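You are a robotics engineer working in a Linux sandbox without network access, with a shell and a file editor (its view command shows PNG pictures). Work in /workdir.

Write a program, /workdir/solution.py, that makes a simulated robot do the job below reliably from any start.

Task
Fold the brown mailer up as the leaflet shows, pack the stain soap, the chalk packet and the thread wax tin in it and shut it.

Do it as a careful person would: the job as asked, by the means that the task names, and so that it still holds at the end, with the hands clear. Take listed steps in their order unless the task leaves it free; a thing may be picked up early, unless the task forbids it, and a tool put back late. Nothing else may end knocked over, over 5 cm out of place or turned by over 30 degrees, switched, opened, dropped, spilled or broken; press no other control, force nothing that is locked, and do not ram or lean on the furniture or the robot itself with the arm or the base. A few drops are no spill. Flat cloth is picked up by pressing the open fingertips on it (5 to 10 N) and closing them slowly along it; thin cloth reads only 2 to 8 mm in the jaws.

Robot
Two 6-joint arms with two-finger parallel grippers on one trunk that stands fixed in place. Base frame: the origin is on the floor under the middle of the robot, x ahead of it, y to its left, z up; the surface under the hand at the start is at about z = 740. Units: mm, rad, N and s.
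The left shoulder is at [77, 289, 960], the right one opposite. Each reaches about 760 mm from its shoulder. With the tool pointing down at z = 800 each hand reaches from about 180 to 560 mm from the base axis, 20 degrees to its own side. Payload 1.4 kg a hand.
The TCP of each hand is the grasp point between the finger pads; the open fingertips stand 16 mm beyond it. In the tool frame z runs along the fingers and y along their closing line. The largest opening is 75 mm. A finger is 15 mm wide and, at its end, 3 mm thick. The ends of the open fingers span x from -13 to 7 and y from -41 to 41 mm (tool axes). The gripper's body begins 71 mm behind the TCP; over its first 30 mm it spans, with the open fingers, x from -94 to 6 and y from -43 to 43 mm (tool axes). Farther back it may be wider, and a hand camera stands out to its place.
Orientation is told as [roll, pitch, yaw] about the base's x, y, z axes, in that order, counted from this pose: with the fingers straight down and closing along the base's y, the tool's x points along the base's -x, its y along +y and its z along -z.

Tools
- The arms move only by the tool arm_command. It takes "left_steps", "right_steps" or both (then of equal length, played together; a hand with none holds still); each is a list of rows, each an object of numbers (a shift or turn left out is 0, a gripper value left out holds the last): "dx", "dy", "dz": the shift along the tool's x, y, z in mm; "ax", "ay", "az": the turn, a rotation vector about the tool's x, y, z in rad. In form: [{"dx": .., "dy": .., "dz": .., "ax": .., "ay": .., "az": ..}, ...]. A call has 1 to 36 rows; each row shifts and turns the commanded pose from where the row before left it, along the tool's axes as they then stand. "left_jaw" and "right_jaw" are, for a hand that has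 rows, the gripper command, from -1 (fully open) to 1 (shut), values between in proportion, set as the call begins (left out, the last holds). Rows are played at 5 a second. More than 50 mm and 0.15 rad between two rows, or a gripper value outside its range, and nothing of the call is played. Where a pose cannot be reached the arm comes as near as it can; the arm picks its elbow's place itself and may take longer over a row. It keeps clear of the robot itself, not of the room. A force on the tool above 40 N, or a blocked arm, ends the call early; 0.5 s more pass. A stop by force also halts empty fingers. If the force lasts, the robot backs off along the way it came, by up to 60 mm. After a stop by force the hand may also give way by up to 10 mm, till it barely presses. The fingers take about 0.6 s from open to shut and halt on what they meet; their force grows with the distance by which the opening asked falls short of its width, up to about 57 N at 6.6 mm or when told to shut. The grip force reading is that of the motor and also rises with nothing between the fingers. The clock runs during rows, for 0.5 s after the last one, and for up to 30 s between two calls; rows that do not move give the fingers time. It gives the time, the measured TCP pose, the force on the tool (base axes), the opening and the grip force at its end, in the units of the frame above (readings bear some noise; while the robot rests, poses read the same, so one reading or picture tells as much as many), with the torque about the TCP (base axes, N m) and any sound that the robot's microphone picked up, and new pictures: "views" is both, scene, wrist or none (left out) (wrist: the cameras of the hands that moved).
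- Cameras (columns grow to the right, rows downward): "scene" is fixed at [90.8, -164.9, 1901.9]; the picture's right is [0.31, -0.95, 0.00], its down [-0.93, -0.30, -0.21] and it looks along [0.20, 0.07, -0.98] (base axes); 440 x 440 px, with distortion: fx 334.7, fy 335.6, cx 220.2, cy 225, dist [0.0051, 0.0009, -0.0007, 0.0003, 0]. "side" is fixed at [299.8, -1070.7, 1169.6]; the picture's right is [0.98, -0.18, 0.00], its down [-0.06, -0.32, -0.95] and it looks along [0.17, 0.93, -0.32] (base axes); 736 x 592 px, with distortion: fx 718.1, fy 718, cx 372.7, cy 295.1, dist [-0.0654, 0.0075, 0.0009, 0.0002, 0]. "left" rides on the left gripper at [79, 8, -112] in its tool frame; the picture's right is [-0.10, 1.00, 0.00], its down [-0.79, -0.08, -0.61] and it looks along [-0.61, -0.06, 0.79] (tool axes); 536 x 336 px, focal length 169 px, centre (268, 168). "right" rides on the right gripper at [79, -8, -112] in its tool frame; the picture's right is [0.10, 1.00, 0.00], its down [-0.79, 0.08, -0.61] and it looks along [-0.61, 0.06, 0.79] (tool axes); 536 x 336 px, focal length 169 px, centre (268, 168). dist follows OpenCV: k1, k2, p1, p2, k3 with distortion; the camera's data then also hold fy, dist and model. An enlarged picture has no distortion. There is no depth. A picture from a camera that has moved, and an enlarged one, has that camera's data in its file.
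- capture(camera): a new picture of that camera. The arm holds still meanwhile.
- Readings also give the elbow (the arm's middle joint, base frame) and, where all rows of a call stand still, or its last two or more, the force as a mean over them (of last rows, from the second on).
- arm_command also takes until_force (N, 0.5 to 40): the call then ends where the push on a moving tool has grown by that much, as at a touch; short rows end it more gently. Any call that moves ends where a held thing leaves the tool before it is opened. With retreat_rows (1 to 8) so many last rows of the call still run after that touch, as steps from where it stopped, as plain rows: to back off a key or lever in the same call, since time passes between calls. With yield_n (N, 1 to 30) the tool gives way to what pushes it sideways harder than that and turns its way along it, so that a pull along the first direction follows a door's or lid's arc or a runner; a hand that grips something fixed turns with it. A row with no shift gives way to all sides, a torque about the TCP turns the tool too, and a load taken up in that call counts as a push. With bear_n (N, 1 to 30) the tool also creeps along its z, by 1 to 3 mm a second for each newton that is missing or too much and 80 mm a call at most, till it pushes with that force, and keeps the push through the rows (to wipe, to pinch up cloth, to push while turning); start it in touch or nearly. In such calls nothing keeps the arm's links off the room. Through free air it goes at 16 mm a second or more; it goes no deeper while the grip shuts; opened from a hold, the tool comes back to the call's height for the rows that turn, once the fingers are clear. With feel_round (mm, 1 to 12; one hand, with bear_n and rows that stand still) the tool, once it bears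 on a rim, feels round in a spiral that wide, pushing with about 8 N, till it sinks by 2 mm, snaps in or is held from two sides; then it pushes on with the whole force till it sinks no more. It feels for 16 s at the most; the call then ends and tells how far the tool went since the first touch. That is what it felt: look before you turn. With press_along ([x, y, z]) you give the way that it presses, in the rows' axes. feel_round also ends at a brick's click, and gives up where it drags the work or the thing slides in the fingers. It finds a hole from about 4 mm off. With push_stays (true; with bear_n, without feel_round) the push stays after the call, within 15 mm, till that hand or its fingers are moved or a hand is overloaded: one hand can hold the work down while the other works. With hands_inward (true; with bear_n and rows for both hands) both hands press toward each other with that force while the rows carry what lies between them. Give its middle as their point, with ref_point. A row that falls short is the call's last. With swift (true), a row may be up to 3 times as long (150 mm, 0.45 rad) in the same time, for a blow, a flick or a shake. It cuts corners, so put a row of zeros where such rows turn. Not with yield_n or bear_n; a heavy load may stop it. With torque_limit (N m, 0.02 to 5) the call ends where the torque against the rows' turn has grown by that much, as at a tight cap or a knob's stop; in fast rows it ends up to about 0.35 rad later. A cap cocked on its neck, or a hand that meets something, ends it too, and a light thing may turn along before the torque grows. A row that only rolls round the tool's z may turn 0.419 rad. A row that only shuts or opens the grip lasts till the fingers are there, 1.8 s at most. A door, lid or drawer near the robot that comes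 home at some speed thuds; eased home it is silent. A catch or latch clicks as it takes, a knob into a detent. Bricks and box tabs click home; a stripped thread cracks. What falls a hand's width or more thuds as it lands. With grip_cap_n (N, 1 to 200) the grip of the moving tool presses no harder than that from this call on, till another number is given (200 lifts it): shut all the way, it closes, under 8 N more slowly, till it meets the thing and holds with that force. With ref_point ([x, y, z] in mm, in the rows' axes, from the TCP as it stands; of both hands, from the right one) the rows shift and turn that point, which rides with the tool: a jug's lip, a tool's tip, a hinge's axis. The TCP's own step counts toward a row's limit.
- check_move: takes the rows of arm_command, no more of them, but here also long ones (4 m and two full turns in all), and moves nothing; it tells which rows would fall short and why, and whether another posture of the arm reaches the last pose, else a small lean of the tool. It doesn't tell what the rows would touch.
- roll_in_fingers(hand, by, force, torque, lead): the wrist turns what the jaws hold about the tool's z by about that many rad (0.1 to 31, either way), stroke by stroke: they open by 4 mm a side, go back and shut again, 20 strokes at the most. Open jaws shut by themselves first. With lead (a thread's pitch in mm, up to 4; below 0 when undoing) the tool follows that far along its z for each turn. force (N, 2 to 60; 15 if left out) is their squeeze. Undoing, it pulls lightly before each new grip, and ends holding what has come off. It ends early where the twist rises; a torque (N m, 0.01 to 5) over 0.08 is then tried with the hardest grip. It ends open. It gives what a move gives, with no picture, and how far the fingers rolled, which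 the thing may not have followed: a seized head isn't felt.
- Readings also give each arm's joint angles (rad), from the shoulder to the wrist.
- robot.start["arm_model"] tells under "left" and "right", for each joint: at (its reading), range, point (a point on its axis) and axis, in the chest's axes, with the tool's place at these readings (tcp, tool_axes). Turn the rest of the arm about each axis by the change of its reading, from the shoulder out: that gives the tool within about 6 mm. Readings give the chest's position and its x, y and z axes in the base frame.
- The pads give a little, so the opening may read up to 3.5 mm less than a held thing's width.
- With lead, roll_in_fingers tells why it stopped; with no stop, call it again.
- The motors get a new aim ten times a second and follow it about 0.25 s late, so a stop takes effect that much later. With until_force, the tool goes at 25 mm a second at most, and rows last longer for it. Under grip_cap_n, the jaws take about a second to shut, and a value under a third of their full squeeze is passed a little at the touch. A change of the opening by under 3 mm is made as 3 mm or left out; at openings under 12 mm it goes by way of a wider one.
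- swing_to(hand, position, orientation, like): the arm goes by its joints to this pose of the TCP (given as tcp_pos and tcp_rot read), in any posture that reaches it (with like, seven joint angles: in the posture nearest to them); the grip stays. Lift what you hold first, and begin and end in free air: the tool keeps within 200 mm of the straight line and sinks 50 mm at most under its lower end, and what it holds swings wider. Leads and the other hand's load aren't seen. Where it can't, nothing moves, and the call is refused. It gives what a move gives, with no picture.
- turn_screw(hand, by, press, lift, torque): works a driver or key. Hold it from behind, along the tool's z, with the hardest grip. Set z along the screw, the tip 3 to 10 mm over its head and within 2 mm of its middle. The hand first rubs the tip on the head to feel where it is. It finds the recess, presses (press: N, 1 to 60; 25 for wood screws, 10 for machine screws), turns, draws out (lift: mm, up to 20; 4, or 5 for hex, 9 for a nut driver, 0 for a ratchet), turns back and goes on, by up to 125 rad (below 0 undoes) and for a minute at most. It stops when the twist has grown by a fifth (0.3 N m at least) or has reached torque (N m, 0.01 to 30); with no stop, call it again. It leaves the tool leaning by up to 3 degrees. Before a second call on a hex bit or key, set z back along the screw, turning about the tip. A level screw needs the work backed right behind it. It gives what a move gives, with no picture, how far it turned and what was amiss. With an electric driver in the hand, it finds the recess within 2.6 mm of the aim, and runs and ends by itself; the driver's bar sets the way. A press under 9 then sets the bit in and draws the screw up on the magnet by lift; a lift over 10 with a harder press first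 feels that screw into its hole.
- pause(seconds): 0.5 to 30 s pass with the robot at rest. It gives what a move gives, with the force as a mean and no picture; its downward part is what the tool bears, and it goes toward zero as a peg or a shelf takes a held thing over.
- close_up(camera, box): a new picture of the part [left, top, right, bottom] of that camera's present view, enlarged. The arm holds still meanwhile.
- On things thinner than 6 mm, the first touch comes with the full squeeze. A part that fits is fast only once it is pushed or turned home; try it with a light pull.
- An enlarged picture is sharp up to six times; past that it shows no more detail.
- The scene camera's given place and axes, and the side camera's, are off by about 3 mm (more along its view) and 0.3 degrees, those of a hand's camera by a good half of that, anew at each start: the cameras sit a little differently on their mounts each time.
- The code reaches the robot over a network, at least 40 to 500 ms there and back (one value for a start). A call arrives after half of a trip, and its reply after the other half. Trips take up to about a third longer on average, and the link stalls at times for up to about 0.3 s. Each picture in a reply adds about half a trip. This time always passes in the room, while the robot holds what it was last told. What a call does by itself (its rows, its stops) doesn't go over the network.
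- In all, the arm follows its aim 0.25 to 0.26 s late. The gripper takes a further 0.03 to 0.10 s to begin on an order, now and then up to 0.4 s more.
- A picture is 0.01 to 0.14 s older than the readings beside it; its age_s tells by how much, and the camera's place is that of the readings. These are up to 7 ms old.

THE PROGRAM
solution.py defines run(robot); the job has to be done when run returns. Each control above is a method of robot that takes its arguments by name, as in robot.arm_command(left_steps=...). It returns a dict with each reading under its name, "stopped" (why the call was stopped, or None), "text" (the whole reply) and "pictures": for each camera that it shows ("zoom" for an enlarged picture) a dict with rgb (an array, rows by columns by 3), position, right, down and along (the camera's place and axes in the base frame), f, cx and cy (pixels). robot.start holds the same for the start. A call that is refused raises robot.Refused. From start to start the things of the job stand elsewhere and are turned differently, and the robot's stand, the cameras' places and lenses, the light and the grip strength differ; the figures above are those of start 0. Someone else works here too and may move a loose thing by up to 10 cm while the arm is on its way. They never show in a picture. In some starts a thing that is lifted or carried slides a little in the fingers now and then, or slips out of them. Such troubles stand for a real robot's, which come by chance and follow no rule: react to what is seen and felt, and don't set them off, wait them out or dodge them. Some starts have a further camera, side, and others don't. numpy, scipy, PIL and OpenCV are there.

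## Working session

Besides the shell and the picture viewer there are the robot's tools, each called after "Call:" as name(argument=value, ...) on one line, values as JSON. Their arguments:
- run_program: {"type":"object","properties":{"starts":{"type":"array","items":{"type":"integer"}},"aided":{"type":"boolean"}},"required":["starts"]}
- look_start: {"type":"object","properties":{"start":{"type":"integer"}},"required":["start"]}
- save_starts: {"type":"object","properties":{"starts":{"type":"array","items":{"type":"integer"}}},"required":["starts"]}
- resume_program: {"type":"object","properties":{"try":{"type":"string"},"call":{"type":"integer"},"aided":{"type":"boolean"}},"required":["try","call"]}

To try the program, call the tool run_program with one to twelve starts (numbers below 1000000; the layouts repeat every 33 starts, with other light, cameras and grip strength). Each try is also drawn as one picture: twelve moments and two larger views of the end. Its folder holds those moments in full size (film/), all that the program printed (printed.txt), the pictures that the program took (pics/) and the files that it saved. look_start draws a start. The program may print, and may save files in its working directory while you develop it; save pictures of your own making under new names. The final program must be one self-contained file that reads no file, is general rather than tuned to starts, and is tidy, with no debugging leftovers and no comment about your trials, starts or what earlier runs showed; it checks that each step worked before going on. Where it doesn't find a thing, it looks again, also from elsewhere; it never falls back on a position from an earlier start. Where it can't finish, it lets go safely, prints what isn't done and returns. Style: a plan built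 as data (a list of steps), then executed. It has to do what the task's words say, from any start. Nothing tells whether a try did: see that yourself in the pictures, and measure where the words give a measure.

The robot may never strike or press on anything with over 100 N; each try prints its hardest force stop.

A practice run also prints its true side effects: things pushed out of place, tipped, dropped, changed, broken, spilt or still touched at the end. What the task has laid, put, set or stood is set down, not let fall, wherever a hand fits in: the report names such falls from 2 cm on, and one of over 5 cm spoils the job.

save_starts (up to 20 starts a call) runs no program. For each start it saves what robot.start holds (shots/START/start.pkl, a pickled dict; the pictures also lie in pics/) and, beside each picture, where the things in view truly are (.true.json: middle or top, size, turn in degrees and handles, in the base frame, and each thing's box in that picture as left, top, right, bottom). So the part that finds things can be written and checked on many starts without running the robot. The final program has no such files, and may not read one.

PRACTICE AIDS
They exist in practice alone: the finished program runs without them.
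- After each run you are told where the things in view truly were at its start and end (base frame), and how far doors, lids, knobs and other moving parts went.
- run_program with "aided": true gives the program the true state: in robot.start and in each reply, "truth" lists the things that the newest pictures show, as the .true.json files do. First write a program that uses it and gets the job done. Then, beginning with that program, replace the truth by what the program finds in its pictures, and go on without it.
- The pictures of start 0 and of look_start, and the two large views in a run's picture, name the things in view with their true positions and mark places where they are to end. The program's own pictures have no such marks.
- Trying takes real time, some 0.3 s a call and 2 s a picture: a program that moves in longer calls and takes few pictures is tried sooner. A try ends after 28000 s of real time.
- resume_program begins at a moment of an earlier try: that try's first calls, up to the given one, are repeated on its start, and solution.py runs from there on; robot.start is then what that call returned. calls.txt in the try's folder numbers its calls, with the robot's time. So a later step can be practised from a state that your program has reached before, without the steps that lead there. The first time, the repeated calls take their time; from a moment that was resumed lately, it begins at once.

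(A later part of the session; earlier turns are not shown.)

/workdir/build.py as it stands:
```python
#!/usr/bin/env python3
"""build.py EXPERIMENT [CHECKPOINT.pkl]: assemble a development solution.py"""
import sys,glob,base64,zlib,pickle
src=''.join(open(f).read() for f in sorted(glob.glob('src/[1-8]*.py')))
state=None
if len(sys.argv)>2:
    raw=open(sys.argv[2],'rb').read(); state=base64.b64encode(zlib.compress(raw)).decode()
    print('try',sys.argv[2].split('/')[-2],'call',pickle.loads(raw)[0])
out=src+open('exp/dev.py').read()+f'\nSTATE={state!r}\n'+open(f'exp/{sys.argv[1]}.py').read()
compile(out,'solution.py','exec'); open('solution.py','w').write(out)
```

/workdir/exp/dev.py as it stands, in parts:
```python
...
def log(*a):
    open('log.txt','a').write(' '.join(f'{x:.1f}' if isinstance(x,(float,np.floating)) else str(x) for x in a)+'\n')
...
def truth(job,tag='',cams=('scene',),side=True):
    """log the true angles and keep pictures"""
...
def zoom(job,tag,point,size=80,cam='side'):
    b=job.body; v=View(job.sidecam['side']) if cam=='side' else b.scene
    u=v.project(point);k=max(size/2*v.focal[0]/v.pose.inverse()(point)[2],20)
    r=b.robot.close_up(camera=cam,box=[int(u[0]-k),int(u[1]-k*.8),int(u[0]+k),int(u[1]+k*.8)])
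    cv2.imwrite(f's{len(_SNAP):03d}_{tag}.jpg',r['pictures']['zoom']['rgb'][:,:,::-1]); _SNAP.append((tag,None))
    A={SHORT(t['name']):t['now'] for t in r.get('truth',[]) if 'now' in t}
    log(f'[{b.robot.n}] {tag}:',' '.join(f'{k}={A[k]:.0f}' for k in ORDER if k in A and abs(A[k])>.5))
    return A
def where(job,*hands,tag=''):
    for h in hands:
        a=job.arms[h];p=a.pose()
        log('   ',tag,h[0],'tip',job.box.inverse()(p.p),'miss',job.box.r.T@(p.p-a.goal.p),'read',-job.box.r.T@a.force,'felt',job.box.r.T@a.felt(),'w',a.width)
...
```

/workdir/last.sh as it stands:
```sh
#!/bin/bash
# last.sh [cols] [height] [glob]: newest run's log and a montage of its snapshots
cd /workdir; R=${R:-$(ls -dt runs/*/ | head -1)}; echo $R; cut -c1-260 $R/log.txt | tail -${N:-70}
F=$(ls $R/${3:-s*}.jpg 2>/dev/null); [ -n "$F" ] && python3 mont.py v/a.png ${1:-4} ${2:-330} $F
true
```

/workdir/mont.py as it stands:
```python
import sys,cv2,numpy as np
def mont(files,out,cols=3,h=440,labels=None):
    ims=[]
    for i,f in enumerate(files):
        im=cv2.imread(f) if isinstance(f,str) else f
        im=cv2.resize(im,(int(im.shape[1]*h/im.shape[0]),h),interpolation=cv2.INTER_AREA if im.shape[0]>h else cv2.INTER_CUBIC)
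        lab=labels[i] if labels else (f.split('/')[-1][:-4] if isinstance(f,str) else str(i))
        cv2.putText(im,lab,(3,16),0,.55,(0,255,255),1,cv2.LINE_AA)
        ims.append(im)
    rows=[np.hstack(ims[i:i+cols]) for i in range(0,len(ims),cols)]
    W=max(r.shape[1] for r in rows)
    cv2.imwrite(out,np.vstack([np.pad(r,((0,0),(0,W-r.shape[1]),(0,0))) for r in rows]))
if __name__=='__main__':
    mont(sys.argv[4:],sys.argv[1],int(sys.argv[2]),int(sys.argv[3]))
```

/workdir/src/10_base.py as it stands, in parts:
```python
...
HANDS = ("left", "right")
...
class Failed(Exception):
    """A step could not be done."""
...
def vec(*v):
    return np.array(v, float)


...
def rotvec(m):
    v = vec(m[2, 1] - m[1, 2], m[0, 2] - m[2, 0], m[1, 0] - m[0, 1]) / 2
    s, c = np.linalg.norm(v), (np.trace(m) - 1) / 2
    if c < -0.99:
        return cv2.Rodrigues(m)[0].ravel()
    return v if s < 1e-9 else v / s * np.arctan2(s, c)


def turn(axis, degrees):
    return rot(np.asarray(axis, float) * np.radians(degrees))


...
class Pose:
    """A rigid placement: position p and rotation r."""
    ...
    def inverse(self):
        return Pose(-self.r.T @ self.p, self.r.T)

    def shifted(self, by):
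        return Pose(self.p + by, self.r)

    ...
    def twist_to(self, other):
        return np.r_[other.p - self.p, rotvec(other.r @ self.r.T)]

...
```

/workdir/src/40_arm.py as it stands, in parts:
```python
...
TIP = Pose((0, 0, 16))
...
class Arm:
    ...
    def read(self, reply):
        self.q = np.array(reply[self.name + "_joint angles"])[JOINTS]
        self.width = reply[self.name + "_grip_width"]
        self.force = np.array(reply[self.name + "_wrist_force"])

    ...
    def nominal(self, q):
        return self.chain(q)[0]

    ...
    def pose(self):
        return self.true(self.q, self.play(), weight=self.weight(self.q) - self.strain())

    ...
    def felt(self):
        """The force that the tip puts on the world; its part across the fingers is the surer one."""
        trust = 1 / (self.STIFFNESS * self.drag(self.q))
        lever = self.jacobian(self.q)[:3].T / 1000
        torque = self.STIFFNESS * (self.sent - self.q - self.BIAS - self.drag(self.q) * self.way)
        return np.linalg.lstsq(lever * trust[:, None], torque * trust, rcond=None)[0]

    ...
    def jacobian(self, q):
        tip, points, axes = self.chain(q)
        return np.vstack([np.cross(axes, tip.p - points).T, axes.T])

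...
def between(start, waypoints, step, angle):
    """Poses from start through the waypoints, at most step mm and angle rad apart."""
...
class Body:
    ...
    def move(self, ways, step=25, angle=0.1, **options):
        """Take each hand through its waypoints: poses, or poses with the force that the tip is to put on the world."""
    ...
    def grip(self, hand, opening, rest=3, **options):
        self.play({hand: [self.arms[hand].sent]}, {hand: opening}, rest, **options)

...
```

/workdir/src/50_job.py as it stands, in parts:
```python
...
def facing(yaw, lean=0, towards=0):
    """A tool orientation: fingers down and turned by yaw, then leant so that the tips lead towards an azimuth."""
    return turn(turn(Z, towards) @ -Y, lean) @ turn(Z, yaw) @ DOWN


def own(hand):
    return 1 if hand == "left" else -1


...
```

```bash
cd /workdir && ./last.sh 6 200
```

```text
runs/013_start11/
     r tip [69.2 28.   9.8] miss [-0.8 -2.   1.8] read [  1.7  -0.2 -14.8] felt [  0.6  -0.  -10.7] w 39.6
     l tip [ -46.6 -146.    -0.5] miss [-1.6 -4.  -0.5] read [ 0.1 -0.8 -2.5] felt [-0.3  0.8 -2.9] w 0.0
     l tip [ -35.1 -115.     6.9] miss [ 9.9 18.   6.9] read [ 2.4  2.5 -2.4] felt [-0.3  0.9 -0.7] w 0.0
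     l tip [ -34.8 -111.    18.5] miss [10.2 20.6  6.1] read [0.2 0.2 2.8] felt [-0.2  0.4 -0.6] w 0.0
[55] lift10: 
     l tip [ -35.  -109.3   30.3] miss [10.  19.5  6. ] read [-0.8  0.7  3. ] felt [-0.5  0.7 -2.2] w 0.0
[57] lift20: 
     l tip [ -39.7 -111.7   38.4] miss [ 5.3 12.1  2.7] read [-0.4  0.7  2.6] felt [-0.3  0.2 -0.8] w 0.0
[59] lift30: 
     l tip [ -41.4 -104.8   49.7] miss [ 3.6  7.9 -0.9] read [0.4 0.8 2.9] felt [-0.5 -0.1 -0.2] w 0.0
[61] lift45: 
[63] rel: 
     l tip [-43.6 -93.4  46.3] miss [ 1.4 -0.9 -0.8] read [-0.   0.9  3. ] felt [-0.4 -0.5  1.2] w 0.0
[65] at60: 
[67] rel60: 
     l tip [-40.8 -65.7  60.8] miss [ 4.2 -0.2  4.3] read [4.  3.1 0.6] felt [-0.4  0.8 -2.3] w 0.0
[69] at90: 
[71] rel90: 
     l tip [-47.9 -46.9  53.8] miss [-2.9 -0.5 -0.8] read [-2.7 -4.2  2.2] felt [ 0.1 -0.7  1.5] w 0.0
[73] at110: 
[75] rel110: 
     l tip [-49.5 -30.5  46.9] miss [-4.5 -1.3  0.7] read [ 0.4 -1.  -2.7] felt [ 0.7 -0.6  2. ] w 0.0
[77] at130: 
[79] rel130: 
     l tip [-51.1 -18.5  32.5] miss [-6.1 -2.7  0. ] read [-0.2 -0.3 -2.2] felt [ 0.7 -0.5  1.8] w 0.0
[82] at150: 
[84] rel150: 
[86] later: 
[88] later: 
[90] end:  | ? Lbe,Linner,lid,Lwing,tuck | ([429.0, 26.0, 741.0], -90.0, 0)
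```

View /workdir/v/a.png

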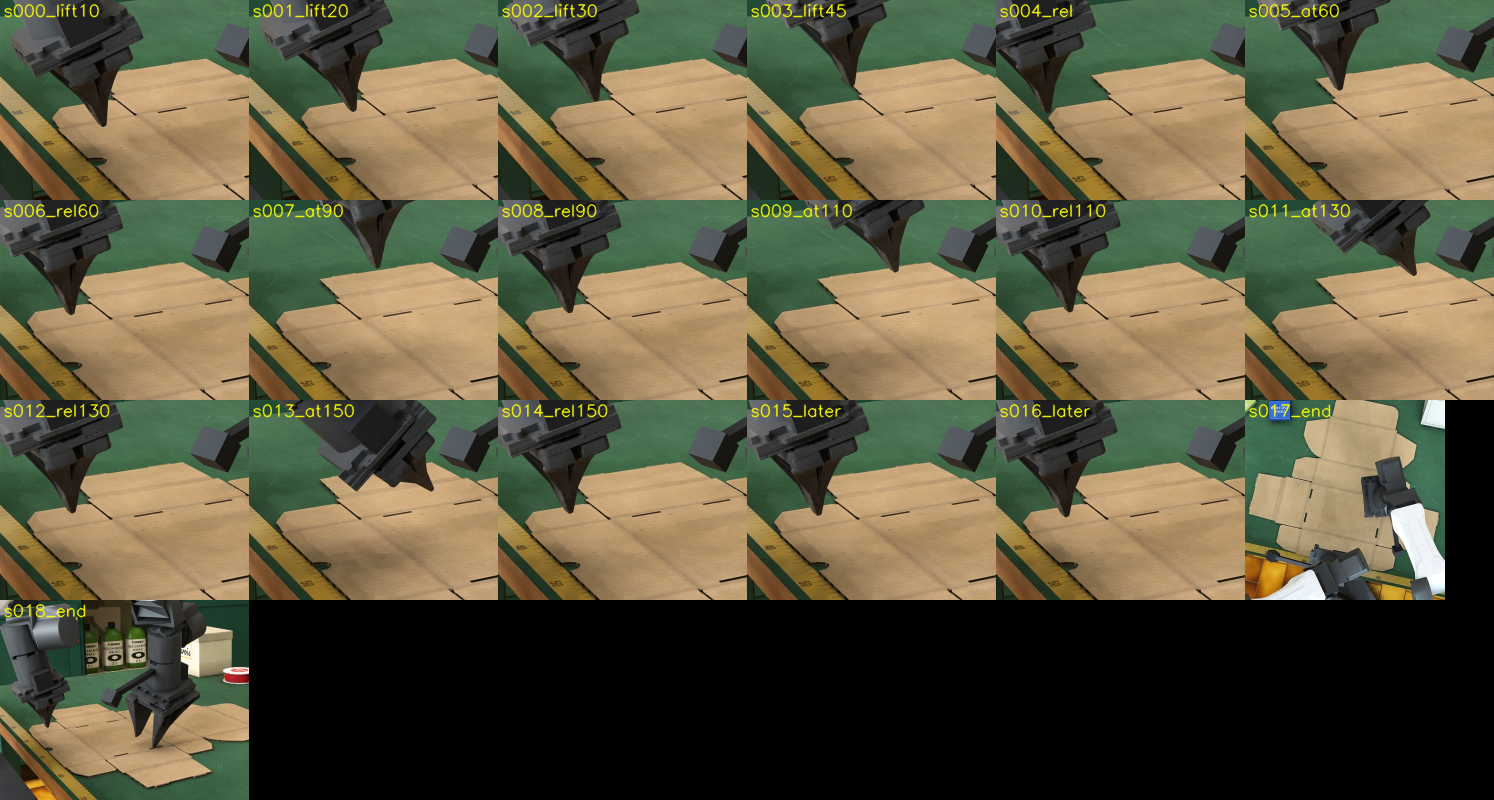

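```bash
cd /workdir && cat > exp/e5.py <<'EOF'
def catch(job,h,edge,inward,r,gap=7,down=4,push=5):
    b=job.body;a=job.arms[h]
    for attempt in range(3):
        start=Pose(edge-inward*(gap+2*attempt),r)
        b.move({h:[start.shifted(Z*25),start.shifted(Z*8)]},step=10)
        b.move({h:[start,(start,-Z*down)]},step=3); where(job,h,tag='land')
        p0=a.pose().p; g=(edge-p0)@inward-2.5
        goal=Pose(p0+inward*g,r)
        b.move({h:[(Pose(p0,r),-Z*down+inward*1.5),(goal,-Z*down+inward*push*.6),(goal,-Z*down+inward*push)]},step=2,rest=1); where(job,h,tag='catch')
        p1=a.pose().p
        if g>-1 and (p1-goal.p)@inward<4 and p1[2]-p0[2]<2: return Pose(p1,r)
        b.move({h:[Pose(p1+Z*10,r)]})
    raise Failed('catch')
def experiment(job):
    b=job.body
    def P(x,y,z,yaw,lean=0,tow=0,F=(0,0,0)): return Pose(job.box((x,y,z)),facing(yaw,lean,tow)),job.box.r@vec(*F)
    b.grip('right',40);b.grip('left',0)
    b.move({'right':[P(70,30,120,20,20,70),P(70,30,20,20,20,70)]})
    b.move({'right':[P(70,30,8,20,20,70),P(70,30,8,20,20,70,F=(0,0,-12))]},step=5); where(job,'right')
    X0=-45
    def Q(y,z,F=(0,0,0),lean=0): return P(X0,y,z,-90,lean,0,F)
    def arc(a,r,off,push=0,lean=14):
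        t=np.radians(a);d=vec(0,-np.cos(t),np.sin(t));n=vec(0,-np.sin(t),-np.cos(t))
        p=vec(0,-61.5,1.5)+r*d+off*n
        return Q(p[1],p[2],-push*d,lean)
    b.move({'left':[Q(-142,80)]})
    got=catch(job,'left',job.box((X0,-130.5,0)),job.box.r@Y,facing(-90,0,0))
    R=-job.box.inverse()(got.p)[1]-61.5
    for a in (10,20,30,45):
        b.move({'left':[arc(a,R,1.5,4 if a<25 else 3,min(a*.7,14))]},step=3); where(job,'left')
        zoom(job,f'lift{a}',job.box((X0,-90,35)),200)
    b.move({'left':[arc(45,71,1.5,0),arc(45,71,15,0),arc(30,90,15,0)]},step=5)
    if zoom(job,f'rel',job.box((X0,-90,35)),200).get('front',9)<3: return
    for a in (60,90,110,130,150):
        path=[arc(t,55,4,0,14+max(0,t-90)*.5) for t in np.arange(30,a+1,10)]
        b.move({'left':[arc(30,90,15,0),arc(10,90,5,0)]+path},step=8); where(job,'left')
        zoom(job,f'at{a}',job.box((X0,-70,35)),200)
        b.move({'left':path[::-1]},step=10)
        zoom(job,f'rel{a}',job.box((X0,-70,35)),200)
    for i in range(2):
        b.robot.pause(seconds=20);zoom(job,f'later',job.box((X0,-70,35)),200)
    truth(job,'end')
EOF
./build.py e5 runs/010_start11/ck_drag.pkl
```

```text
try 010_start11 call 46
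```

Call:
resume_program(try="010_start11", call=46, aided=true)

```text
start 11: the program ran to its end; ended at 107 s after 18 calls; force stops 0; side effects: order box is still touched; picture: runs/014_start11/film.png
truly, at the start (base frame, mm): brown mailer middle [386.0, 27.0, 741.0], turned -90.0 degrees; stain soap middle [674.0, 365.0, 749.0], turned -121.0 degrees; brown mailer inside top [390.0, 27.0, 743.0], turned -90.0 degrees; chalk packet middle [663.0, 255.0, 748.0], turned 104.0 degrees; thread wax tin middle [617.0, -275.0, 748.0], turned -91.0 degrees; brown mailer right front ear middle [291.0, -100.0, 741.0], turned to -0.0 degrees (shut 90.0, open 0.0); brown mailer right outer wall middle [385.0, -111.0, 741.0], turned to 0.0 degrees (shut 90.0, open 0.0); brown mailer right wall top middle [385.0, -149.0, 741.0], turned to 0.0 degrees (shut 90.0, open 0.0); brown mailer right inner wall middle [385.0, -186.0, 741.0], turned to 0.0 degrees (shut 90.0, open 0.0); brown mailer front wall middle [290.0, 27.0, 741.0], turned to 0.0 degrees (shut 90.0, open 0.0); brown mailer right back ear middle [480.0, -101.0, 741.0], turned to 0.0 degrees (shut 90.0, open 0.0); brown mailer back wall middle [482.0, 27.0, 741.0], turned to -0.0 degrees (shut 90.0, open 0.0); brown mailer right lid wing middle [576.0, -92.0, 741.0], turned to 0.0 degrees (shut 90.0, open 0.0); brown mailer left front ear middle [292.0, 155.0, 741.0], turned to -0.0 degrees (shut 90.0, open 0.0); brown mailer left outer wall middle [386.0, 165.0, 741.0], turned to 0.0 degrees (shut 90.0, open 0.0); brown mailer left inner wall middle [387.0, 240.0, 741.0], turned to 0.0 degrees (shut 90.0, open 0.0)
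truly, at the end (base frame, mm): brown mailer middle [432.0, 27.0, 741.0], turned -92.0 degrees; stain soap middle [674.0, 365.0, 749.0], turned -121.0 degrees; brown mailer inside top [436.0, 27.0, 743.0], turned -92.0 degrees; chalk packet middle [663.0, 255.0, 748.0], turned 104.0 degrees; thread wax tin middle [617.0, -275.0, 748.0], turned -91.0 degrees; brown mailer right outer wall middle [428.0, -111.0, 742.0], turned to 0.1 degrees (shut 90.0, open 0.0); brown mailer front wall middle [336.0, 30.0, 742.0], turned to 1.2 degrees (shut 90.0, open 0.0); brown mailer right back ear middle [523.0, -103.0, 742.0], turned to 0.0 degrees (shut 90.0, open 0.0); brown mailer right wall top middle [427.0, -149.0, 742.0], turned to 0.1 degrees (shut 90.0, open 0.0); brown mailer back wall middle [528.0, 25.0, 741.0], turned to 0.0 degrees (shut 90.0, open 0.0); brown mailer left front ear middle [340.0, 157.0, 742.0], turned to 0.0 degrees (shut 90.0, open 0.0); brown mailer right front ear middle [334.0, -98.0, 742.0], turned to 0.0 degrees (shut 90.0, open 0.0); brown mailer right inner wall middle [426.0, -186.0, 742.0], turned to -0.0 degrees (shut 90.0, open 0.0); brown mailer right lid wing middle [619.0, -96.0, 742.0], turned to 0.0 degrees (shut 90.0, open 0.0); brown mailer lid middle [622.0, 22.0, 742.0], turned to -0.0 degrees (shut 90.0, open 0.0); brown mailer left outer wall middle [435.0, 165.0, 742.0], turned to -0.0 degrees (shut 90.0, open 0.0)
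truly, parts that move: brown mailer right front ear turns from 90 (shut) to 0 (open) degrees: -0 at the start, -0 to -0 on the way, 0 at the end; brown mailer right outer wall turns from 90 (shut) to 0 (open) degrees: 0 at the start, 0 to 0.1 on the way, 0.1 at the end; brown mailer right wall top turns from 90 (shut) to 0 (open) degrees: 0 at the start, 0 to 0.1 on the way, 0.1 at the end; brown mailer right inner wall turns from 90 (shut) to 0 (open) degrees: 0 at the start, 0 to 0 on the way, -0 at the end; brown mailer front wall turns from 90 (shut) to 0 (open) degrees: 0 at the start, 0 to 1.2 on the way, 1.2 at the end; brown mailer right back ear turns from 90 (shut) to 0 (open) degrees: 0 at the start, 0 to 0 on the way, 0 at the end; brown mailer back wall turns from 90 (shut) to 0 (open) degrees: -0 at the start, -0 to -0 on the way, 0 at the end; brown mailer right lid wing turns from 90 (shut) to 0 (open) degrees: 0 at the start, 0 to 0 on the way, 0 at the end
```

```bash
cd /workdir && ./last.sh 6 200
```

```text
runs/014_start11/
     r tip [69.9 26.8  9.2] miss [-0.1 -3.2  1.2] read [  1.6  -0.2 -15. ] felt [  0.6  -0.  -10.6] w 39.6
    land l tip [ -45.1 -141.5   -2.4] miss [-0.1 -4.  -2.4] read [-1.3 -0.2 -6.4] felt [-0.4  0.  -1.7] w 0.0
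    catch l tip [ -48.  -133.3   -2.3] miss [-2.8 -0.3  0.1] read [ 3.8  8.8 -5.4] felt [ 0.6  4.6 -2.8] w 0.0
     l tip [ -37.4 -105.8   19.2] miss [ 7.6 26.6  6.7] read [-3.1 -2.9  1.5] felt [ 0.1 -0.7  2.4] w 0.0
[56] lift10: front=1
     l tip [ -41.3 -109.    29.6] miss [ 3.7 20.5  4.9] read [-3.5 -3.3  1. ] felt [ 0.3 -0.8  2.4] w 0.0
[58] lift20: front=1
     l tip [ -40.4 -109.3   38.8] miss [ 4.6 15.2  2.7] read [-0.5 -0.   4. ] felt [-0.  -0.5 -0.5] w 0.0
[60] lift30: front=1
     l tip [ -42.6 -103.3   50.1] miss [ 2.4 10.  -1.1] read [-0.9  0.8  3.4] felt [-0.2 -1.1  2.4] w 0.0
[62] lift45: front=1
[64] rel: front=1
```

View /workdir/v/a.png

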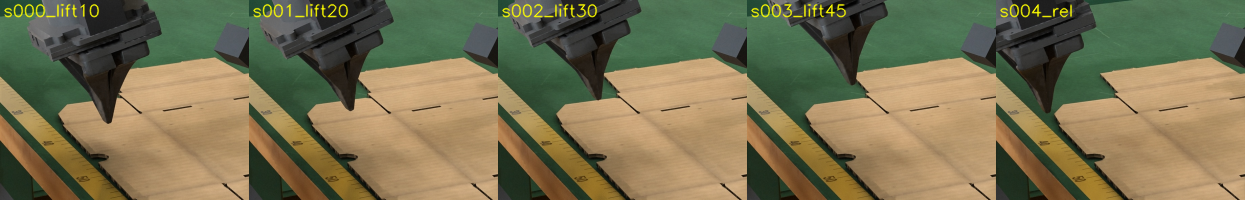

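```bash
cd /workdir && cat > exp/e5.py <<'EOF'
def catch(job,h,edge,inward,r,tool,gap=5,down=4,push=5):
    b=job.body;a=job.arms[h]; inv=Pose(-np.array(tool,float))
    now=lambda:a.pose()(tool)
    for attempt in range(2):
        start=Pose(edge-inward*(gap+2*attempt),r)*inv
        b.move({h:[start.shifted(Z*25),start.shifted(Z*8)]},step=10)
        b.move({h:[start,(start,-Z*down)]},step=3)
        p0=now(); g=(edge-p0)@inward
        goal=Pose(p0+inward*g,r)*inv
        b.move({h:[(Pose(p0,r)*inv,-Z*down+inward*1.5),(goal,-Z*down+inward*push*.6),(goal,-Z*down+inward*push)]},step=2,rest=1)
        p1=now(); log('  land',job.box.inverse()(p0),'catch',job.box.inverse()(p1),'felt',job.box.r.T@a.felt())
        if g>-1 and (p1-edge)@inward<6 and p1[2]-p0[2]<2: return p1
        b.move({h:[Pose(p1+Z*10,r)*inv]})
def experiment(job):
    b=job.body
    def P(x,y,z,yaw,lean=0,tow=0,F=(0,0,0)): return Pose(job.box((x,y,z)),facing(yaw,lean,tow)),job.box.r@vec(*F)
    b.grip('right',75)
    b.move({'right':[P(10,45,120,90,15,0),P(10,45,20,90,15,0)]}) if 0 else None
    b.move({'right':[P(-10,50,120,0,0,0),P(-10,50,20,0,0,0)]})
    b.move({'right':[P(-10,50,3,0),P(-10,50,3,0,F=(0,0,-20))]},step=5); where(job,'right')
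    X0=-35
    b.move({'left':[P(X0-100,-142,120,-90),P(X0,-142,80,-90)]})
    for opening,lean,push in ((0,14,4),(0,14,7),(0,25,4),(30,10,4),(30,10,7),(30,20,4),(30,20,7)):
        log('open',opening,'lean',lean,'push',push)
        b.grip('left',opening)
        tool=vec(0,-opening/2 if opening else 2.5,0);r=facing(-90,lean,0);inv=Pose(-tool)
        p=catch(job,'left',job.box((X0,-130.5,0)),job.box.r@Y,r,tool,push=push+1)
        if p is None: continue
        for z in (4,9):
            b.move({'left':[(Pose(p+Z*z,r)*inv,job.box.r@vec(0,push,0.5))]},step=1.5); log('   ',job.box.inverse()(job.arms['left'].pose()(tool)),job.box.r.T@job.arms['left'].felt())
            A=zoom(job,f'lift{z}',job.box((X0,-130,10)),90)
        b.move({'left':[Pose(p+Z*9,r)*inv,Pose(p+Z*9-job.box.r@Y*10,r)*inv]},step=5)
        A=zoom(job,f'rel',job.box((X0,-130,10)),90)
        b.move({'left':[P(X0,-140,40,-90),P(X0,-110,40,-90),P(X0,-110,5,-90),P(X0,-110,3,-90,F=(0,0,-6)),P(X0,-110,40,-90)]},step=12)
    truth(job,'end')
EOF
./build.py e5 runs/010_start11/ck_drag.pkl
```

```text
try 010_start11 call 46
```

Call:
resume_program(try="010_start11", call=46, aided=true)

```text
start 11: the program ran to its end; ended at 78 s after 1 calls; force stops 0; side effects: none; picture: runs/015_start11/film.png
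truly, at the start (base frame, mm): brown mailer middle [386.0, 27.0, 741.0], turned -90.0 degrees; stain soap middle [674.0, 365.0, 749.0], turned -121.0 degrees; brown mailer inside top [390.0, 27.0, 743.0], turned -90.0 degrees; chalk packet middle [663.0, 255.0, 748.0], turned 104.0 degrees; thread wax tin middle [617.0, -275.0, 748.0], turned -91.0 degrees; brown mailer right front ear middle [291.0, -100.0, 741.0], turned to -0.0 degrees (shut 90.0, open 0.0); brown mailer right outer wall middle [385.0, -111.0, 741.0], turned to 0.0 degrees (shut 90.0, open 0.0); brown mailer right wall top middle [385.0, -149.0, 741.0], turned to 0.0 degrees (shut 90.0, open 0.0); brown mailer right inner wall middle [385.0, -186.0, 741.0], turned to 0.0 degrees (shut 90.0, open 0.0); brown mailer front wall middle [290.0, 27.0, 741.0], turned to 0.0 degrees (shut 90.0, open 0.0); brown mailer right back ear middle [480.0, -101.0, 741.0], turned to 0.0 degrees (shut 90.0, open 0.0); brown mailer back wall middle [482.0, 27.0, 741.0], turned to -0.0 degrees (shut 90.0, open 0.0); brown mailer right lid wing middle [576.0, -92.0, 741.0], turned to 0.0 degrees (shut 90.0, open 0.0); brown mailer left front ear middle [292.0, 155.0, 741.0], turned to -0.0 degrees (shut 90.0, open 0.0); brown mailer left outer wall middle [386.0, 165.0, 741.0], turned to 0.0 degrees (shut 90.0, open 0.0); brown mailer left inner wall middle [387.0, 240.0, 741.0], turned to 0.0 degrees (shut 90.0, open 0.0)
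truly, at the end (base frame, mm): brown mailer middle [429.0, 26.0, 742.0], turned -90.0 degrees; stain soap middle [674.0, 365.0, 749.0], turned -121.0 degrees; brown mailer inside top [433.0, 26.0, 743.0], turned -90.0 degrees; chalk packet middle [663.0, 255.0, 748.0], turned 104.0 degrees; thread wax tin middle [617.0, -275.0, 748.0], turned -91.0 degrees; brown mailer left inner wall middle [429.0, 239.0, 742.0], turned to 0.0 degrees (shut 90.0, open 0.0); brown mailer left front ear middle [334.0, 154.0, 742.0], turned to 0.0 degrees (shut 90.0, open 0.0); brown mailer left wall top middle [429.0, 202.0, 742.0], turned to 0.1 degrees (shut 90.0, open 0.0); brown mailer right inner wall middle [429.0, -187.0, 742.0], turned to -0.0 degrees (shut 90.0, open 0.0); brown mailer left outer wall middle [429.0, 164.0, 742.0], turned to 0.0 degrees (shut 90.0, open 0.0); brown mailer right wall top middle [429.0, -150.0, 742.0], turned to 0.1 degrees (shut 90.0, open 0.0); brown mailer right front ear middle [334.0, -101.0, 742.0], turned to 0.0 degrees (shut 90.0, open 0.0); brown mailer right outer wall middle [429.0, -112.0, 741.0], turned to -0.0 degrees (shut 90.0, open 0.0); brown mailer left back ear middle [523.0, 154.0, 742.0], turned to 0.0 degrees (shut 90.0, open 0.0)
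truly, parts that move: brown mailer right front ear turns from 90 (shut) to 0 (open) degrees: -0 at the start, -0 to -0 on the way, 0 at the end; brown mailer right outer wall turns from 90 (shut) to 0 (open) degrees: 0 at the start, 0 to 0 on the way, -0 at the end; brown mailer right wall top turns from 90 (shut) to 0 (open) degrees: 0 at the start, 0 to 0.1 on the way, 0.1 at the end; brown mailer right inner wall turns from 90 (shut) to 0 (open) degrees: 0 at the start, 0 to 0 on the way, -0 at the end; brown mailer front wall turns from 90 (shut) to 0 (open) degrees: 0 at the start, 0 to 0 on the way, 0 at the end; brown mailer right back ear turns from 90 (shut) to 0 (open) degrees: 0 at the start, 0 to 0 on the way, 0 at the end; brown mailer back wall turns from 90 (shut) to 0 (open) degrees: -0 at the start, -0 to -0 on the way, -0 at the end; brown mailer right lid wing turns from 90 (shut) to 0 (open) degrees: 0 at the start, 0 to 0 on the way, 0 at the end
```

```bash
cd /workdir && ./last.sh 6 200
```

```text
runs/015_start11/
Traceback (most recent call last):
  File "solution.py", line 670, in run
    try: experiment(job)
         ~~~~~~~~~~^^^^^
  File "solution.py", line 692, in experiment
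    b.move({'right':[P(-10,50,120,0,0,0),P(-10,50,20,0,0,0)]})
    ~~~~~~^^^^^^^^^^^^^^^^^^^^^^^^^^^^^^^^^^^^^^^^^^^^^^^^^^^^
  File "solution.py", line 492, in move
    raise Failed(f"the {h} hand cannot reach {goal.p.round()}")
<run_path>.Failed: the right hand cannot reach [481.  32. 860.]
```

```bash
cd /workdir && python3 - <<'EOF'
s=open('exp/e5.py').read()
s=s.replace("    b.move({'right':[P(10,45,120,90,15,0),P(10,45,20,90,15,0)]}) if 0 else None\n","")
s=s.replace("P(-10,50,120,0,0,0),P(-10,50,20,0,0,0)","P(0,50,90,0,20,0),P(0,50,20,0,20,0)").replace("P(-10,50,3,0),P(-10,50,3,0,F=(0,0,-20))","P(0,50,3,0,20,0),P(0,50,3,0,20,0,F=(0,0,-20))").replace("X0=-35","X0=-28")
s=s.replace("P(0,50,","P(0,100,").replace(",20,0",",22,0")
s=s.replace("P(0,100,","P(0,55,")
open('exp/e5.py','w').write(s)
EOF
grep -n "'right'" exp/e5.py; ./build.py e5 runs/010_start11/ck_drag.pkl
```

```text
17:    b.grip('right',75)
18:    b.move({'right':[P(0,55,90,0,22,0),P(0,55,22,0,22,0)]})
19:    b.move({'right':[P(0,55,3,0,22,0),P(0,55,3,0,22,0,F=(0,0,-20))]},step=5); where(job,'right')
try 010_start11 call 46
```

Call:
resume_program(try="010_start11", call=46, aided=true)

```text
start 11: the program ran to its end; ended at 90 s after 4 calls; force stops 0; side effects: order box is still touched; picture: runs/016_start11/film.png
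truly, at the start (base frame, mm): brown mailer middle [386.0, 27.0, 741.0], turned -90.0 degrees; stain soap middle [674.0, 365.0, 749.0], turned -121.0 degrees; brown mailer inside top [390.0, 27.0, 743.0], turned -90.0 degrees; chalk packet middle [663.0, 255.0, 748.0], turned 104.0 degrees; thread wax tin middle [617.0, -275.0, 748.0], turned -91.0 degrees; brown mailer right front ear middle [291.0, -100.0, 741.0], turned to -0.0 degrees (shut 90.0, open 0.0); brown mailer right outer wall middle [385.0, -111.0, 741.0], turned to 0.0 degrees (shut 90.0, open 0.0); brown mailer right wall top middle [385.0, -149.0, 741.0], turned to 0.0 degrees (shut 90.0, open 0.0); brown mailer right inner wall middle [385.0, -186.0, 741.0], turned to 0.0 degrees (shut 90.0, open 0.0); brown mailer front wall middle [290.0, 27.0, 741.0], turned to 0.0 degrees (shut 90.0, open 0.0); brown mailer right back ear middle [480.0, -101.0, 741.0], turned to 0.0 degrees (shut 90.0, open 0.0); brown mailer back wall middle [482.0, 27.0, 741.0], turned to -0.0 degrees (shut 90.0, open 0.0); brown mailer right lid wing middle [576.0, -92.0, 741.0], turned to 0.0 degrees (shut 90.0, open 0.0); brown mailer left front ear middle [292.0, 155.0, 741.0], turned to -0.0 degrees (shut 90.0, open 0.0); brown mailer left outer wall middle [386.0, 165.0, 741.0], turned to 0.0 degrees (shut 90.0, open 0.0); brown mailer left inner wall middle [387.0, 240.0, 741.0], turned to 0.0 degrees (shut 90.0, open 0.0)
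truly, at the end (base frame, mm): brown mailer middle [429.0, 26.0, 741.0], turned -90.0 degrees; stain soap middle [674.0, 365.0, 749.0], turned -121.0 degrees; brown mailer inside top [433.0, 26.0, 743.0], turned -90.0 degrees; chalk packet middle [663.0, 255.0, 748.0], turned 104.0 degrees; thread wax tin middle [617.0, -275.0, 748.0], turned -91.0 degrees; brown mailer back wall middle [525.0, 26.0, 741.0], turned to 0.0 degrees (shut 90.0, open 0.0); brown mailer left front ear middle [334.0, 154.0, 742.0], turned to 0.0 degrees (shut 90.0, open 0.0); brown mailer right back ear middle [523.0, -101.0, 742.0], turned to 0.0 degrees (shut 90.0, open 0.0); brown mailer left back ear middle [523.0, 154.0, 742.0], turned to 0.0 degrees (shut 90.0, open 0.0); brown mailer lid middle [619.0, 26.0, 742.0], turned to -0.0 degrees (shut 90.0, open 0.0); brown mailer front wall middle [333.0, 26.0, 742.0], turned to 0.1 degrees (shut 90.0, open 0.0); brown mailer right outer wall middle [429.0, -112.0, 742.0], turned to 0.2 degrees (shut 90.0, open 0.0); brown mailer left outer wall middle [429.0, 164.0, 742.0], turned to 0.0 degrees (shut 90.0, open 0.0); brown mailer right wall top middle [429.0, -150.0, 742.0], turned to 0.1 degrees (shut 90.0, open 0.0); brown mailer left wall top middle [429.0, 202.0, 742.0], turned to 0.1 degrees (shut 90.0, open 0.0); brown mailer right lid wing middle [620.0, -92.0, 742.0], turned to 0.0 degrees (shut 90.0, open 0.0)
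truly, parts that move: brown mailer right front ear turns from 90 (shut) to 0 (open) degrees: -0 at the start, -0 to -0 on the way, 0 at the end; brown mailer right outer wall turns from 90 (shut) to 0 (open) degrees: 0 at the start, 0 to 0.2 on the way, 0.2 at the end; brown mailer right wall top turns from 90 (shut) to 0 (open) degrees: 0 at the start, 0 to 0.1 on the way, 0.1 at the end; brown mailer right inner wall turns from 90 (shut) to 0 (open) degrees: 0 at the start, 0 to 0 on the way, -0 at the end; brown mailer front wall turns from 90 (shut) to 0 (open) degrees: 0 at the start, 0 to 0.1 on the way, 0.1 at the end; brown mailer right back ear turns from 90 (shut) to 0 (open) degrees: 0 at the start, 0 to 0 on the way, 0 at the end; brown mailer back wall turns from 90 (shut) to 0 (open) degrees: -0 at the start, -0 to -0 on the way, 0 at the end; brown mailer right lid wing turns from 90 (shut) to 0 (open) degrees: 0 at the start, 0 to 0 on the way, 0 at the end
```

```bash
cd /workdir && ./last.sh 6 200
```

```text
runs/016_start11/
     r tip [-0.9 53.3  3.1] miss [-0.9 -1.7  0.1] read [  1.9  -2.  -23.1] felt [  0.4   0.1 -19.5] w 74.9
   note 50 ['left hand out of reach, approached as far as the arm can: row 19 (row 19: the arm would meet the other arm; short by 22.0 mm and 0.0 rad)']
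Traceback (most recent call last):
  File "solution.py", line 670, in run
    try: experiment(job)
         ~~~~~~~~~~^^^^^
  File "solution.py", line 694, in experiment
    b.move({'left':[P(X0-100,-142,120,-90),P(X0,-142,80,-90)]})
    ~~~~~~^^^^^^^^^^^^^^^^^^^^^^^^^^^^^^^^^^^^^^^^^^^^^^^^^^^^^
  File "solution.py", line 503, in move
    self.play(commands, **options)
    ~~~~~~~~~^^^^^^^^^^^^^^^^^^^^^
  File "solution.py", line 474, in play
    raise Failed(f"the arm was stopped: {self.reply['stopped'] or [k + str(v) for k, v in self.reply.items() if 'as far as' in k]}")
<run_path>.Failed: the arm was stopped: ['left hand out of reach, approached as far as the arm canrow 19 (row 19: the arm would meet the other arm; short by 22.0 mm and 0.0 rad)']
```

```bash
cd /workdir && python3 - <<'EOF'
s=open('exp/e5.py').read()
L=s.split('\n')
L[17]="    b.move({'right':[P(55,40,90,0,20,30),P(55,40,25,0,20,30)]})"
L[18]="    b.move({'right':[P(55,40,8,0,20,10),P(55,40,5,0,20,5,F=(0,0,-22))]},step=5); where(job,'right')"
s='\n'.join(L).replace("X0=-28","X0=-40").replace("P(X0-100,-142,120,-90),P(X0,-142,80,-90)","P(X0-100,-142,120,-90,10),P(X0,-142,60,-90,10)").replace("P(X0,-140,40,-90),P(X0,-110,40,-90),P(X0,-110,5,-90),P(X0,-110,3,-90,F=(0,0,-6)),P(X0,-110,40,-90)","P(X0,-140,40,-90,10),P(X0,-110,30,-90,10),P(X0,-110,5,-90,10),P(X0,-110,3,-90,10,F=(0,0,-6)),P(X0,-110,30,-90,10)")
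open('exp/e5.py','w').write(s)
EOF
./build.py e5 runs/010_start11/ck_drag.pkl
```

```text
try 010_start11 call 46
```

Call:
resume_program(try="010_start11", call=46, aided=true)

```text
start 11: the program ran to its end; ended at 104 s after 15 calls; force stops 0; side effects: order box is still touched; picture: runs/017_start11/film.png
truly, at the start (base frame, mm): brown mailer middle [386.0, 27.0, 741.0], turned -90.0 degrees; stain soap middle [674.0, 365.0, 749.0], turned -121.0 degrees; brown mailer inside top [390.0, 27.0, 743.0], turned -90.0 degrees; chalk packet middle [663.0, 255.0, 748.0], turned 104.0 degrees; thread wax tin middle [617.0, -275.0, 748.0], turned -91.0 degrees; brown mailer right front ear middle [291.0, -100.0, 741.0], turned to -0.0 degrees (shut 90.0, open 0.0); brown mailer right outer wall middle [385.0, -111.0, 741.0], turned to 0.0 degrees (shut 90.0, open 0.0); brown mailer right wall top middle [385.0, -149.0, 741.0], turned to 0.0 degrees (shut 90.0, open 0.0); brown mailer right inner wall middle [385.0, -186.0, 741.0], turned to 0.0 degrees (shut 90.0, open 0.0); brown mailer front wall middle [290.0, 27.0, 741.0], turned to 0.0 degrees (shut 90.0, open 0.0); brown mailer right back ear middle [480.0, -101.0, 741.0], turned to 0.0 degrees (shut 90.0, open 0.0); brown mailer back wall middle [482.0, 27.0, 741.0], turned to -0.0 degrees (shut 90.0, open 0.0); brown mailer right lid wing middle [576.0, -92.0, 741.0], turned to 0.0 degrees (shut 90.0, open 0.0); brown mailer left front ear middle [292.0, 155.0, 741.0], turned to -0.0 degrees (shut 90.0, open 0.0); brown mailer left outer wall middle [386.0, 165.0, 741.0], turned to 0.0 degrees (shut 90.0, open 0.0); brown mailer left inner wall middle [387.0, 240.0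, 741.0], turned to 0.0 degrees (shut 90.0, open 0.0)
truly, at the end (base frame, mm): brown mailer middle [429.0, 26.0, 741.0], turned -90.0 degrees; stain soap middle [674.0, 365.0, 749.0], turned -121.0 degrees; brown mailer inside top [433.0, 26.0, 743.0], turned -90.0 degrees; chalk packet middle [663.0, 255.0, 748.0], turned 104.0 degrees; thread wax tin middle [617.0, -275.0, 748.0], turned -91.0 degrees; brown mailer front wall middle [333.0, 26.0, 742.0], turned to 1.3 degrees (shut 90.0, open 0.0); brown mailer right outer wall middle [429.0, -112.0, 742.0], turned to 0.2 degrees (shut 90.0, open 0.0); brown mailer back wall middle [525.0, 26.0, 741.0], turned to 0.0 degrees (shut 90.0, open 0.0); brown mailer right back ear middle [523.0, -102.0, 742.0], turned to 0.0 degrees (shut 90.0, open 0.0); brown mailer left front ear middle [334.0, 153.0, 742.0], turned to 0.0 degrees (shut 90.0, open 0.0); brown mailer right wall top middle [429.0, -150.0, 742.0], turned to 0.1 degrees (shut 90.0, open 0.0); brown mailer right front ear middle [334.0, -102.0, 742.0], turned to 0.0 degrees (shut 90.0, open 0.0); brown mailer right inner wall middle [428.0, -187.0, 742.0], turned to -0.0 degrees (shut 90.0, open 0.0); brown mailer left outer wall middle [429.0, 164.0, 741.0], turned to 0.0 degrees (shut 90.0, open 0.0); brown mailer lid middle [619.0, 25.0, 742.0], turned to -0.0 degrees (shut 90.0, open 0.0); brown mailer right lid wing middle [620.0, -92.0, 742.0], turned to 0.0 degrees (shut 90.0, open 0.0)
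truly, parts that move: brown mailer right front ear turns from 90 (shut) to 0 (open) degrees: -0 at the start, -0 to -0 on the way, 0 at the end; brown mailer right outer wall turns from 90 (shut) to 0 (open) degrees: 0 at the start, 0 to 0.2 on the way, 0.2 at the end; brown mailer right wall top turns from 90 (shut) to 0 (open) degrees: 0 at the start, 0 to 0.1 on the way, 0.1 at the end; brown mailer right inner wall turns from 90 (shut) to 0 (open) degrees: 0 at the start, 0 to 0 on the way, -0 at the end; brown mailer front wall turns from 90 (shut) to 0 (open) degrees: 0 at the start, 0 to 1.3 on the way, 1.3 at the end; brown mailer right back ear turns from 90 (shut) to 0 (open) degrees: 0 at the start, 0 to 0 on the way, 0 at the end; brown mailer back wall turns from 90 (shut) to 0 (open) degrees: -0 at the start, -0 to -0 on the way, 0 at the end; brown mailer right lid wing turns from 90 (shut) to 0 (open) degrees: 0 at the start, 0 to 0 on the way, 0 at the end
```

```bash
cd /workdir && ./last.sh 6 200
```

```text
runs/017_start11/
     r tip [56.1 34.5  2.8] miss [ 1.1 -5.5 -2.2] read [ -3.2   2.7 -22.4] felt [ -0.    0.4 -22.3] w 74.8
open 0 lean 14 push 4
  land [ -44.2 -136.4   -1.1] catch [ -45.1 -130.7   -1.3] felt [ 0.   4.2 -2.7]
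    [ -43.4 -129.5    0.8] [-0.2  3.1  1.8]
[56] lift4: front=1
    [ -36.6 -108.3   17.7] [ 0.6  1.  -1.2]
[58] lift9: front=1
[60] rel: front=1
   note 61 ['left hand out of reach, approached as far as the arm can: row 6 (row 6: the arm would meet the other arm; short by 9.0 mm and 0.0 rad)']
Traceback (most recent call last):
  File "solution.py", line 670, in run
    try: experiment(job)
         ~~~~~~~~~~^^^^^
  File "solution.py", line 706, in experiment
    b.move({'left':[P(X0,-140,40,-90,10),P(X0,-110,30,-90,10),P(X0,-110,5,-90,10),P(X0,-110,3,-90,10,F=(0,0,-6)),P(X0,-110,30,-90,10)]},step=12)
    ~~~~~~^^^^^^^^^^^^^^^^^^^^^^^^^^^^^^^^^^^^^^^^^^^^^^^^^^^^^^^^^^^^^^^^^^^^^^^^^^^^^^^^^^^^^^^^^^^^^^^^^^^^^^^^^^^^^^^^^^^^^^^^^^^^^^^^^^^^^^
  File "solution.py", line 503, in move
    self.play(commands, **options)
    ~~~~~~~~~^^^^^^^^^^^^^^^^^^^^^
  File "solution.py", line 474, in play
    raise Failed(f"the arm was stopped: {self.reply['stopped'] or [k + str(v) for k, v in self.reply.items() if 'as far as' in k]}")
<run_path>.Failed: the arm was stopped: ['left hand out of reach, approached as far as the arm canrow 6 (row 6: the arm would meet the other arm; short by 9.0 mm and 0.0 rad)']
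```

```bash
cd /workdir && cat > exp/e7.py <<'EOF'
def experiment(job):
    import time
    b=job.body; rng=np.random.default_rng(1); data=[]
    A=job.arms
    home={h:A[h].nominal(A[h].q) for h in HANDS}
    def row(a,c):
        st=(a*TIP.inverse()).inverse()*(c*TIP.inverse())
        return dict(zip(("dx","dy","dz","ax","ay","az"),np.r_[st.p,rotvec(st.r)].tolist()))
    def ik(h,p):
        a=A[h];q=a.q
        for k in between(home[h],[p],150,.6):
            for _ in range(12):
                m=a.nominal(q).twist_to(k)
                if np.abs(m[:3]).max()<.1 and np.abs(m[3:]).max()<1e-3: break
                st=np.linalg.lstsq(a.jacobian(q),m,rcond=None)[0];q=q+st*min(1,.4/np.abs(st).max())
            else: return None
            if (q<a.low+.05).any() or (q>a.high-.05).any() or q[2]<.5: return None
        return q
    def orient(h): return facing(own(h)*rng.uniform(-150,70),rng.uniform(0,50)*rng.uniform()**.5,rng.uniform(-180,180))
    n=0
    while n<1500:
        h=HANDS[rng.integers(2)];o=HANDS[h=='left'];s=own(h)
        if n%3:
            B=Pose((rng.uniform(280,520),-s*rng.uniform(-80,160),rng.uniform(740,860)),orient(o))
            r=orient(h);az=rng.uniform(-80,80)
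            d=turn(Z,az)@vec(0,s,0)
            E=Pose(B.p+d*rng.uniform(20,120)+rng.normal(0,25,3),r);S=Pose(E.p+d*230+Z*rng.uniform(0,60),r)
        else:
            B=Pose((250,-400*s,950),facing(0));r=orient(h)
            E=Pose((rng.uniform(120,200),s*rng.uniform(-120,500),rng.uniform(740,900)),r);S=Pose(E.p+vec(200,rng.normal(0,40),0),r)
        if ik(o,B) is None or ik(h,S) is None or ik(h,Pose((S.p+E.p)/2,r)) is None: continue
        P=Pose((300,400*s,950),home[h].r);z=row(B,B)
        rows={h:[row(home[h],P),z,row(P,S),row(S,E)],o:[z,row(home[o],B),z,z]}
        try: rep=b.robot.check_move(**{k+'_steps':v for k,v in rows.items()})
        except b.robot.Refused as e: log(e); continue
        data.append((h,(B.p,B.r),(S.p,S.r),(E.p,E.r),rep['text'],ik(o,B),ik(h,S)));n+=1
        if n<8: log(rep['text'])
        if n%100==0: pickle.dump(data,open('data.pkl','wb'))
    pickle.dump(b.robot.start,open('start.pkl','wb'))
EOF
./build.py e7
```

```text
(no output)
```

Call:
run_program(starts=[0])

```text
start 0: the program ran to its end; ended at 151 s after 1500 calls; force stops 0; side effects: none; picture: runs/018_start0/film.png
truly, at the start (base frame, mm): brown mailer middle [279.0, -58.0, 741.0], turned -91.0 degrees; stain soap middle [239.0, 310.0, 749.0], turned 39.0 degrees; brown mailer inside top [283.0, -59.0, 743.0], turned -91.0 degrees; chalk packet middle [567.0, 89.0, 748.0], turned -180.0 degrees; thread wax tin middle [414.0, -346.0, 748.0], turned 39.0 degrees; brown mailer right back ear middle [371.0, -188.0, 741.0], turned to 0.0 degrees (shut 90.0, open 0.0); brown mailer left wall top middle [284.0, 117.0, 741.0], turned to 0.0 degrees (shut 90.0, open 0.0); brown mailer left inner wall middle [285.0, 155.0, 741.0], turned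 to 0.0 degrees (shut 90.0, open 0.0); brown mailer left outer wall middle [283.0, 80.0, 741.0], turned to 0.0 degrees (shut 90.0, open 0.0); brown mailer right outer wall middle [276.0, -196.0, 741.0], turned to 0.0 degrees (shut 90.0, open 0.0); brown mailer left back ear middle [377.0, 67.0, 741.0], turned to 0.0 degrees (shut 90.0, open 0.0); brown mailer right wall top middle [275.0, -234.0, 741.0], turned to 0.0 degrees (shut 90.0, open 0.0); brown mailer right inner wall middle [274.0, -271.0, 741.0], turned to 0.0 degrees (shut 90.0, open 0.0); brown mailer right lid wing middle [467.0, -181.0, 741.0], turned to 0.0 degrees (shut 90.0, open 0.0); brown mailer back wall middle [375.0, -61.0, 741.0], turned to -0.0 degrees (shut 90.0, open 0.0); brown mailer left front ear middle [188.0, 71.0, 741.0], turned to -0.0 degrees (shut 90.0, open 0.0)
truly, at the end (base frame, mm): brown mailer middle [279.0, -58.0, 741.0], turned -91.0 degrees; stain soap middle [239.0, 310.0, 749.0], turned 39.0 degrees; brown mailer inside top [283.0, -59.0, 743.0], turned -91.0 degrees; chalk packet middle [567.0, 89.0, 748.0], turned -180.0 degrees; thread wax tin middle [414.0, -346.0, 748.0], turned 39.0 degrees; brown mailer right back ear middle [371.0, -188.0, 741.0], turned to 0.0 degrees (shut 90.0, open 0.0); brown mailer left wall top middle [284.0, 117.0, 741.0], turned to 0.0 degrees (shut 90.0, open 0.0); brown mailer left inner wall middle [285.0, 155.0, 741.0], turned to 0.0 degrees (shut 90.0, open 0.0); brown mailer left outer wall middle [283.0, 80.0, 741.0], turned to 0.0 degrees (shut 90.0, open 0.0); brown mailer right outer wall middle [276.0, -196.0, 741.0], turned to 0.0 degrees (shut 90.0, open 0.0); brown mailer left back ear middle [377.0, 67.0, 741.0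], turned to 0.0 degrees (shut 90.0, open 0.0); brown mailer right wall top middle [275.0, -234.0, 741.0], turned to 0.0 degrees (shut 90.0, open 0.0); brown mailer right inner wall middle [274.0, -271.0, 741.0], turned to 0.0 degrees (shut 90.0, open 0.0); brown mailer right lid wing middle [467.0, -181.0, 741.0], turned to 0.0 degrees (shut 90.0, open 0.0); brown mailer back wall middle [375.0, -61.0, 741.0], turned to -0.0 degrees (shut 90.0, open 0.0); brown mailer left front ear middle [188.0, 71.0, 741.0], turned to -0.0 degrees (shut 90.0, open 0.0)
truly, parts that move: brown mailer right back ear turns from 90 (shut) to 0 (open) degrees: 0 at the start, 0 to 0 on the way, 0 at the end; brown mailer left wall top turns from 90 (shut) to 0 (open) degrees: 0 at the start, 0 to 0 on the way, 0 at the end; brown mailer left inner wall turns from 90 (shut) to 0 (open) degrees: 0 at the start, 0 to 0 on the way, 0 at the end; brown mailer left outer wall turns from 90 (shut) to 0 (open) degrees: 0 at the start, 0 to 0 on the way, 0 at the end; brown mailer right outer wall turns from 90 (shut) to 0 (open) degrees: 0 at the start, 0 to 0 on the way, 0 at the end; brown mailer left back ear turns from 90 (shut) to 0 (open) degrees: 0 at the start, 0 to 0 on the way, 0 at the end; brown mailer right wall top turns from 90 (shut) to 0 (open) degrees: 0 at the start, 0 to 0 on the way, 0 at the end; brown mailer right inner wall turns from 90 (shut) to 0 (open) degrees: 0 at the start, 0 to 0 on the way, 0 at the end
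```

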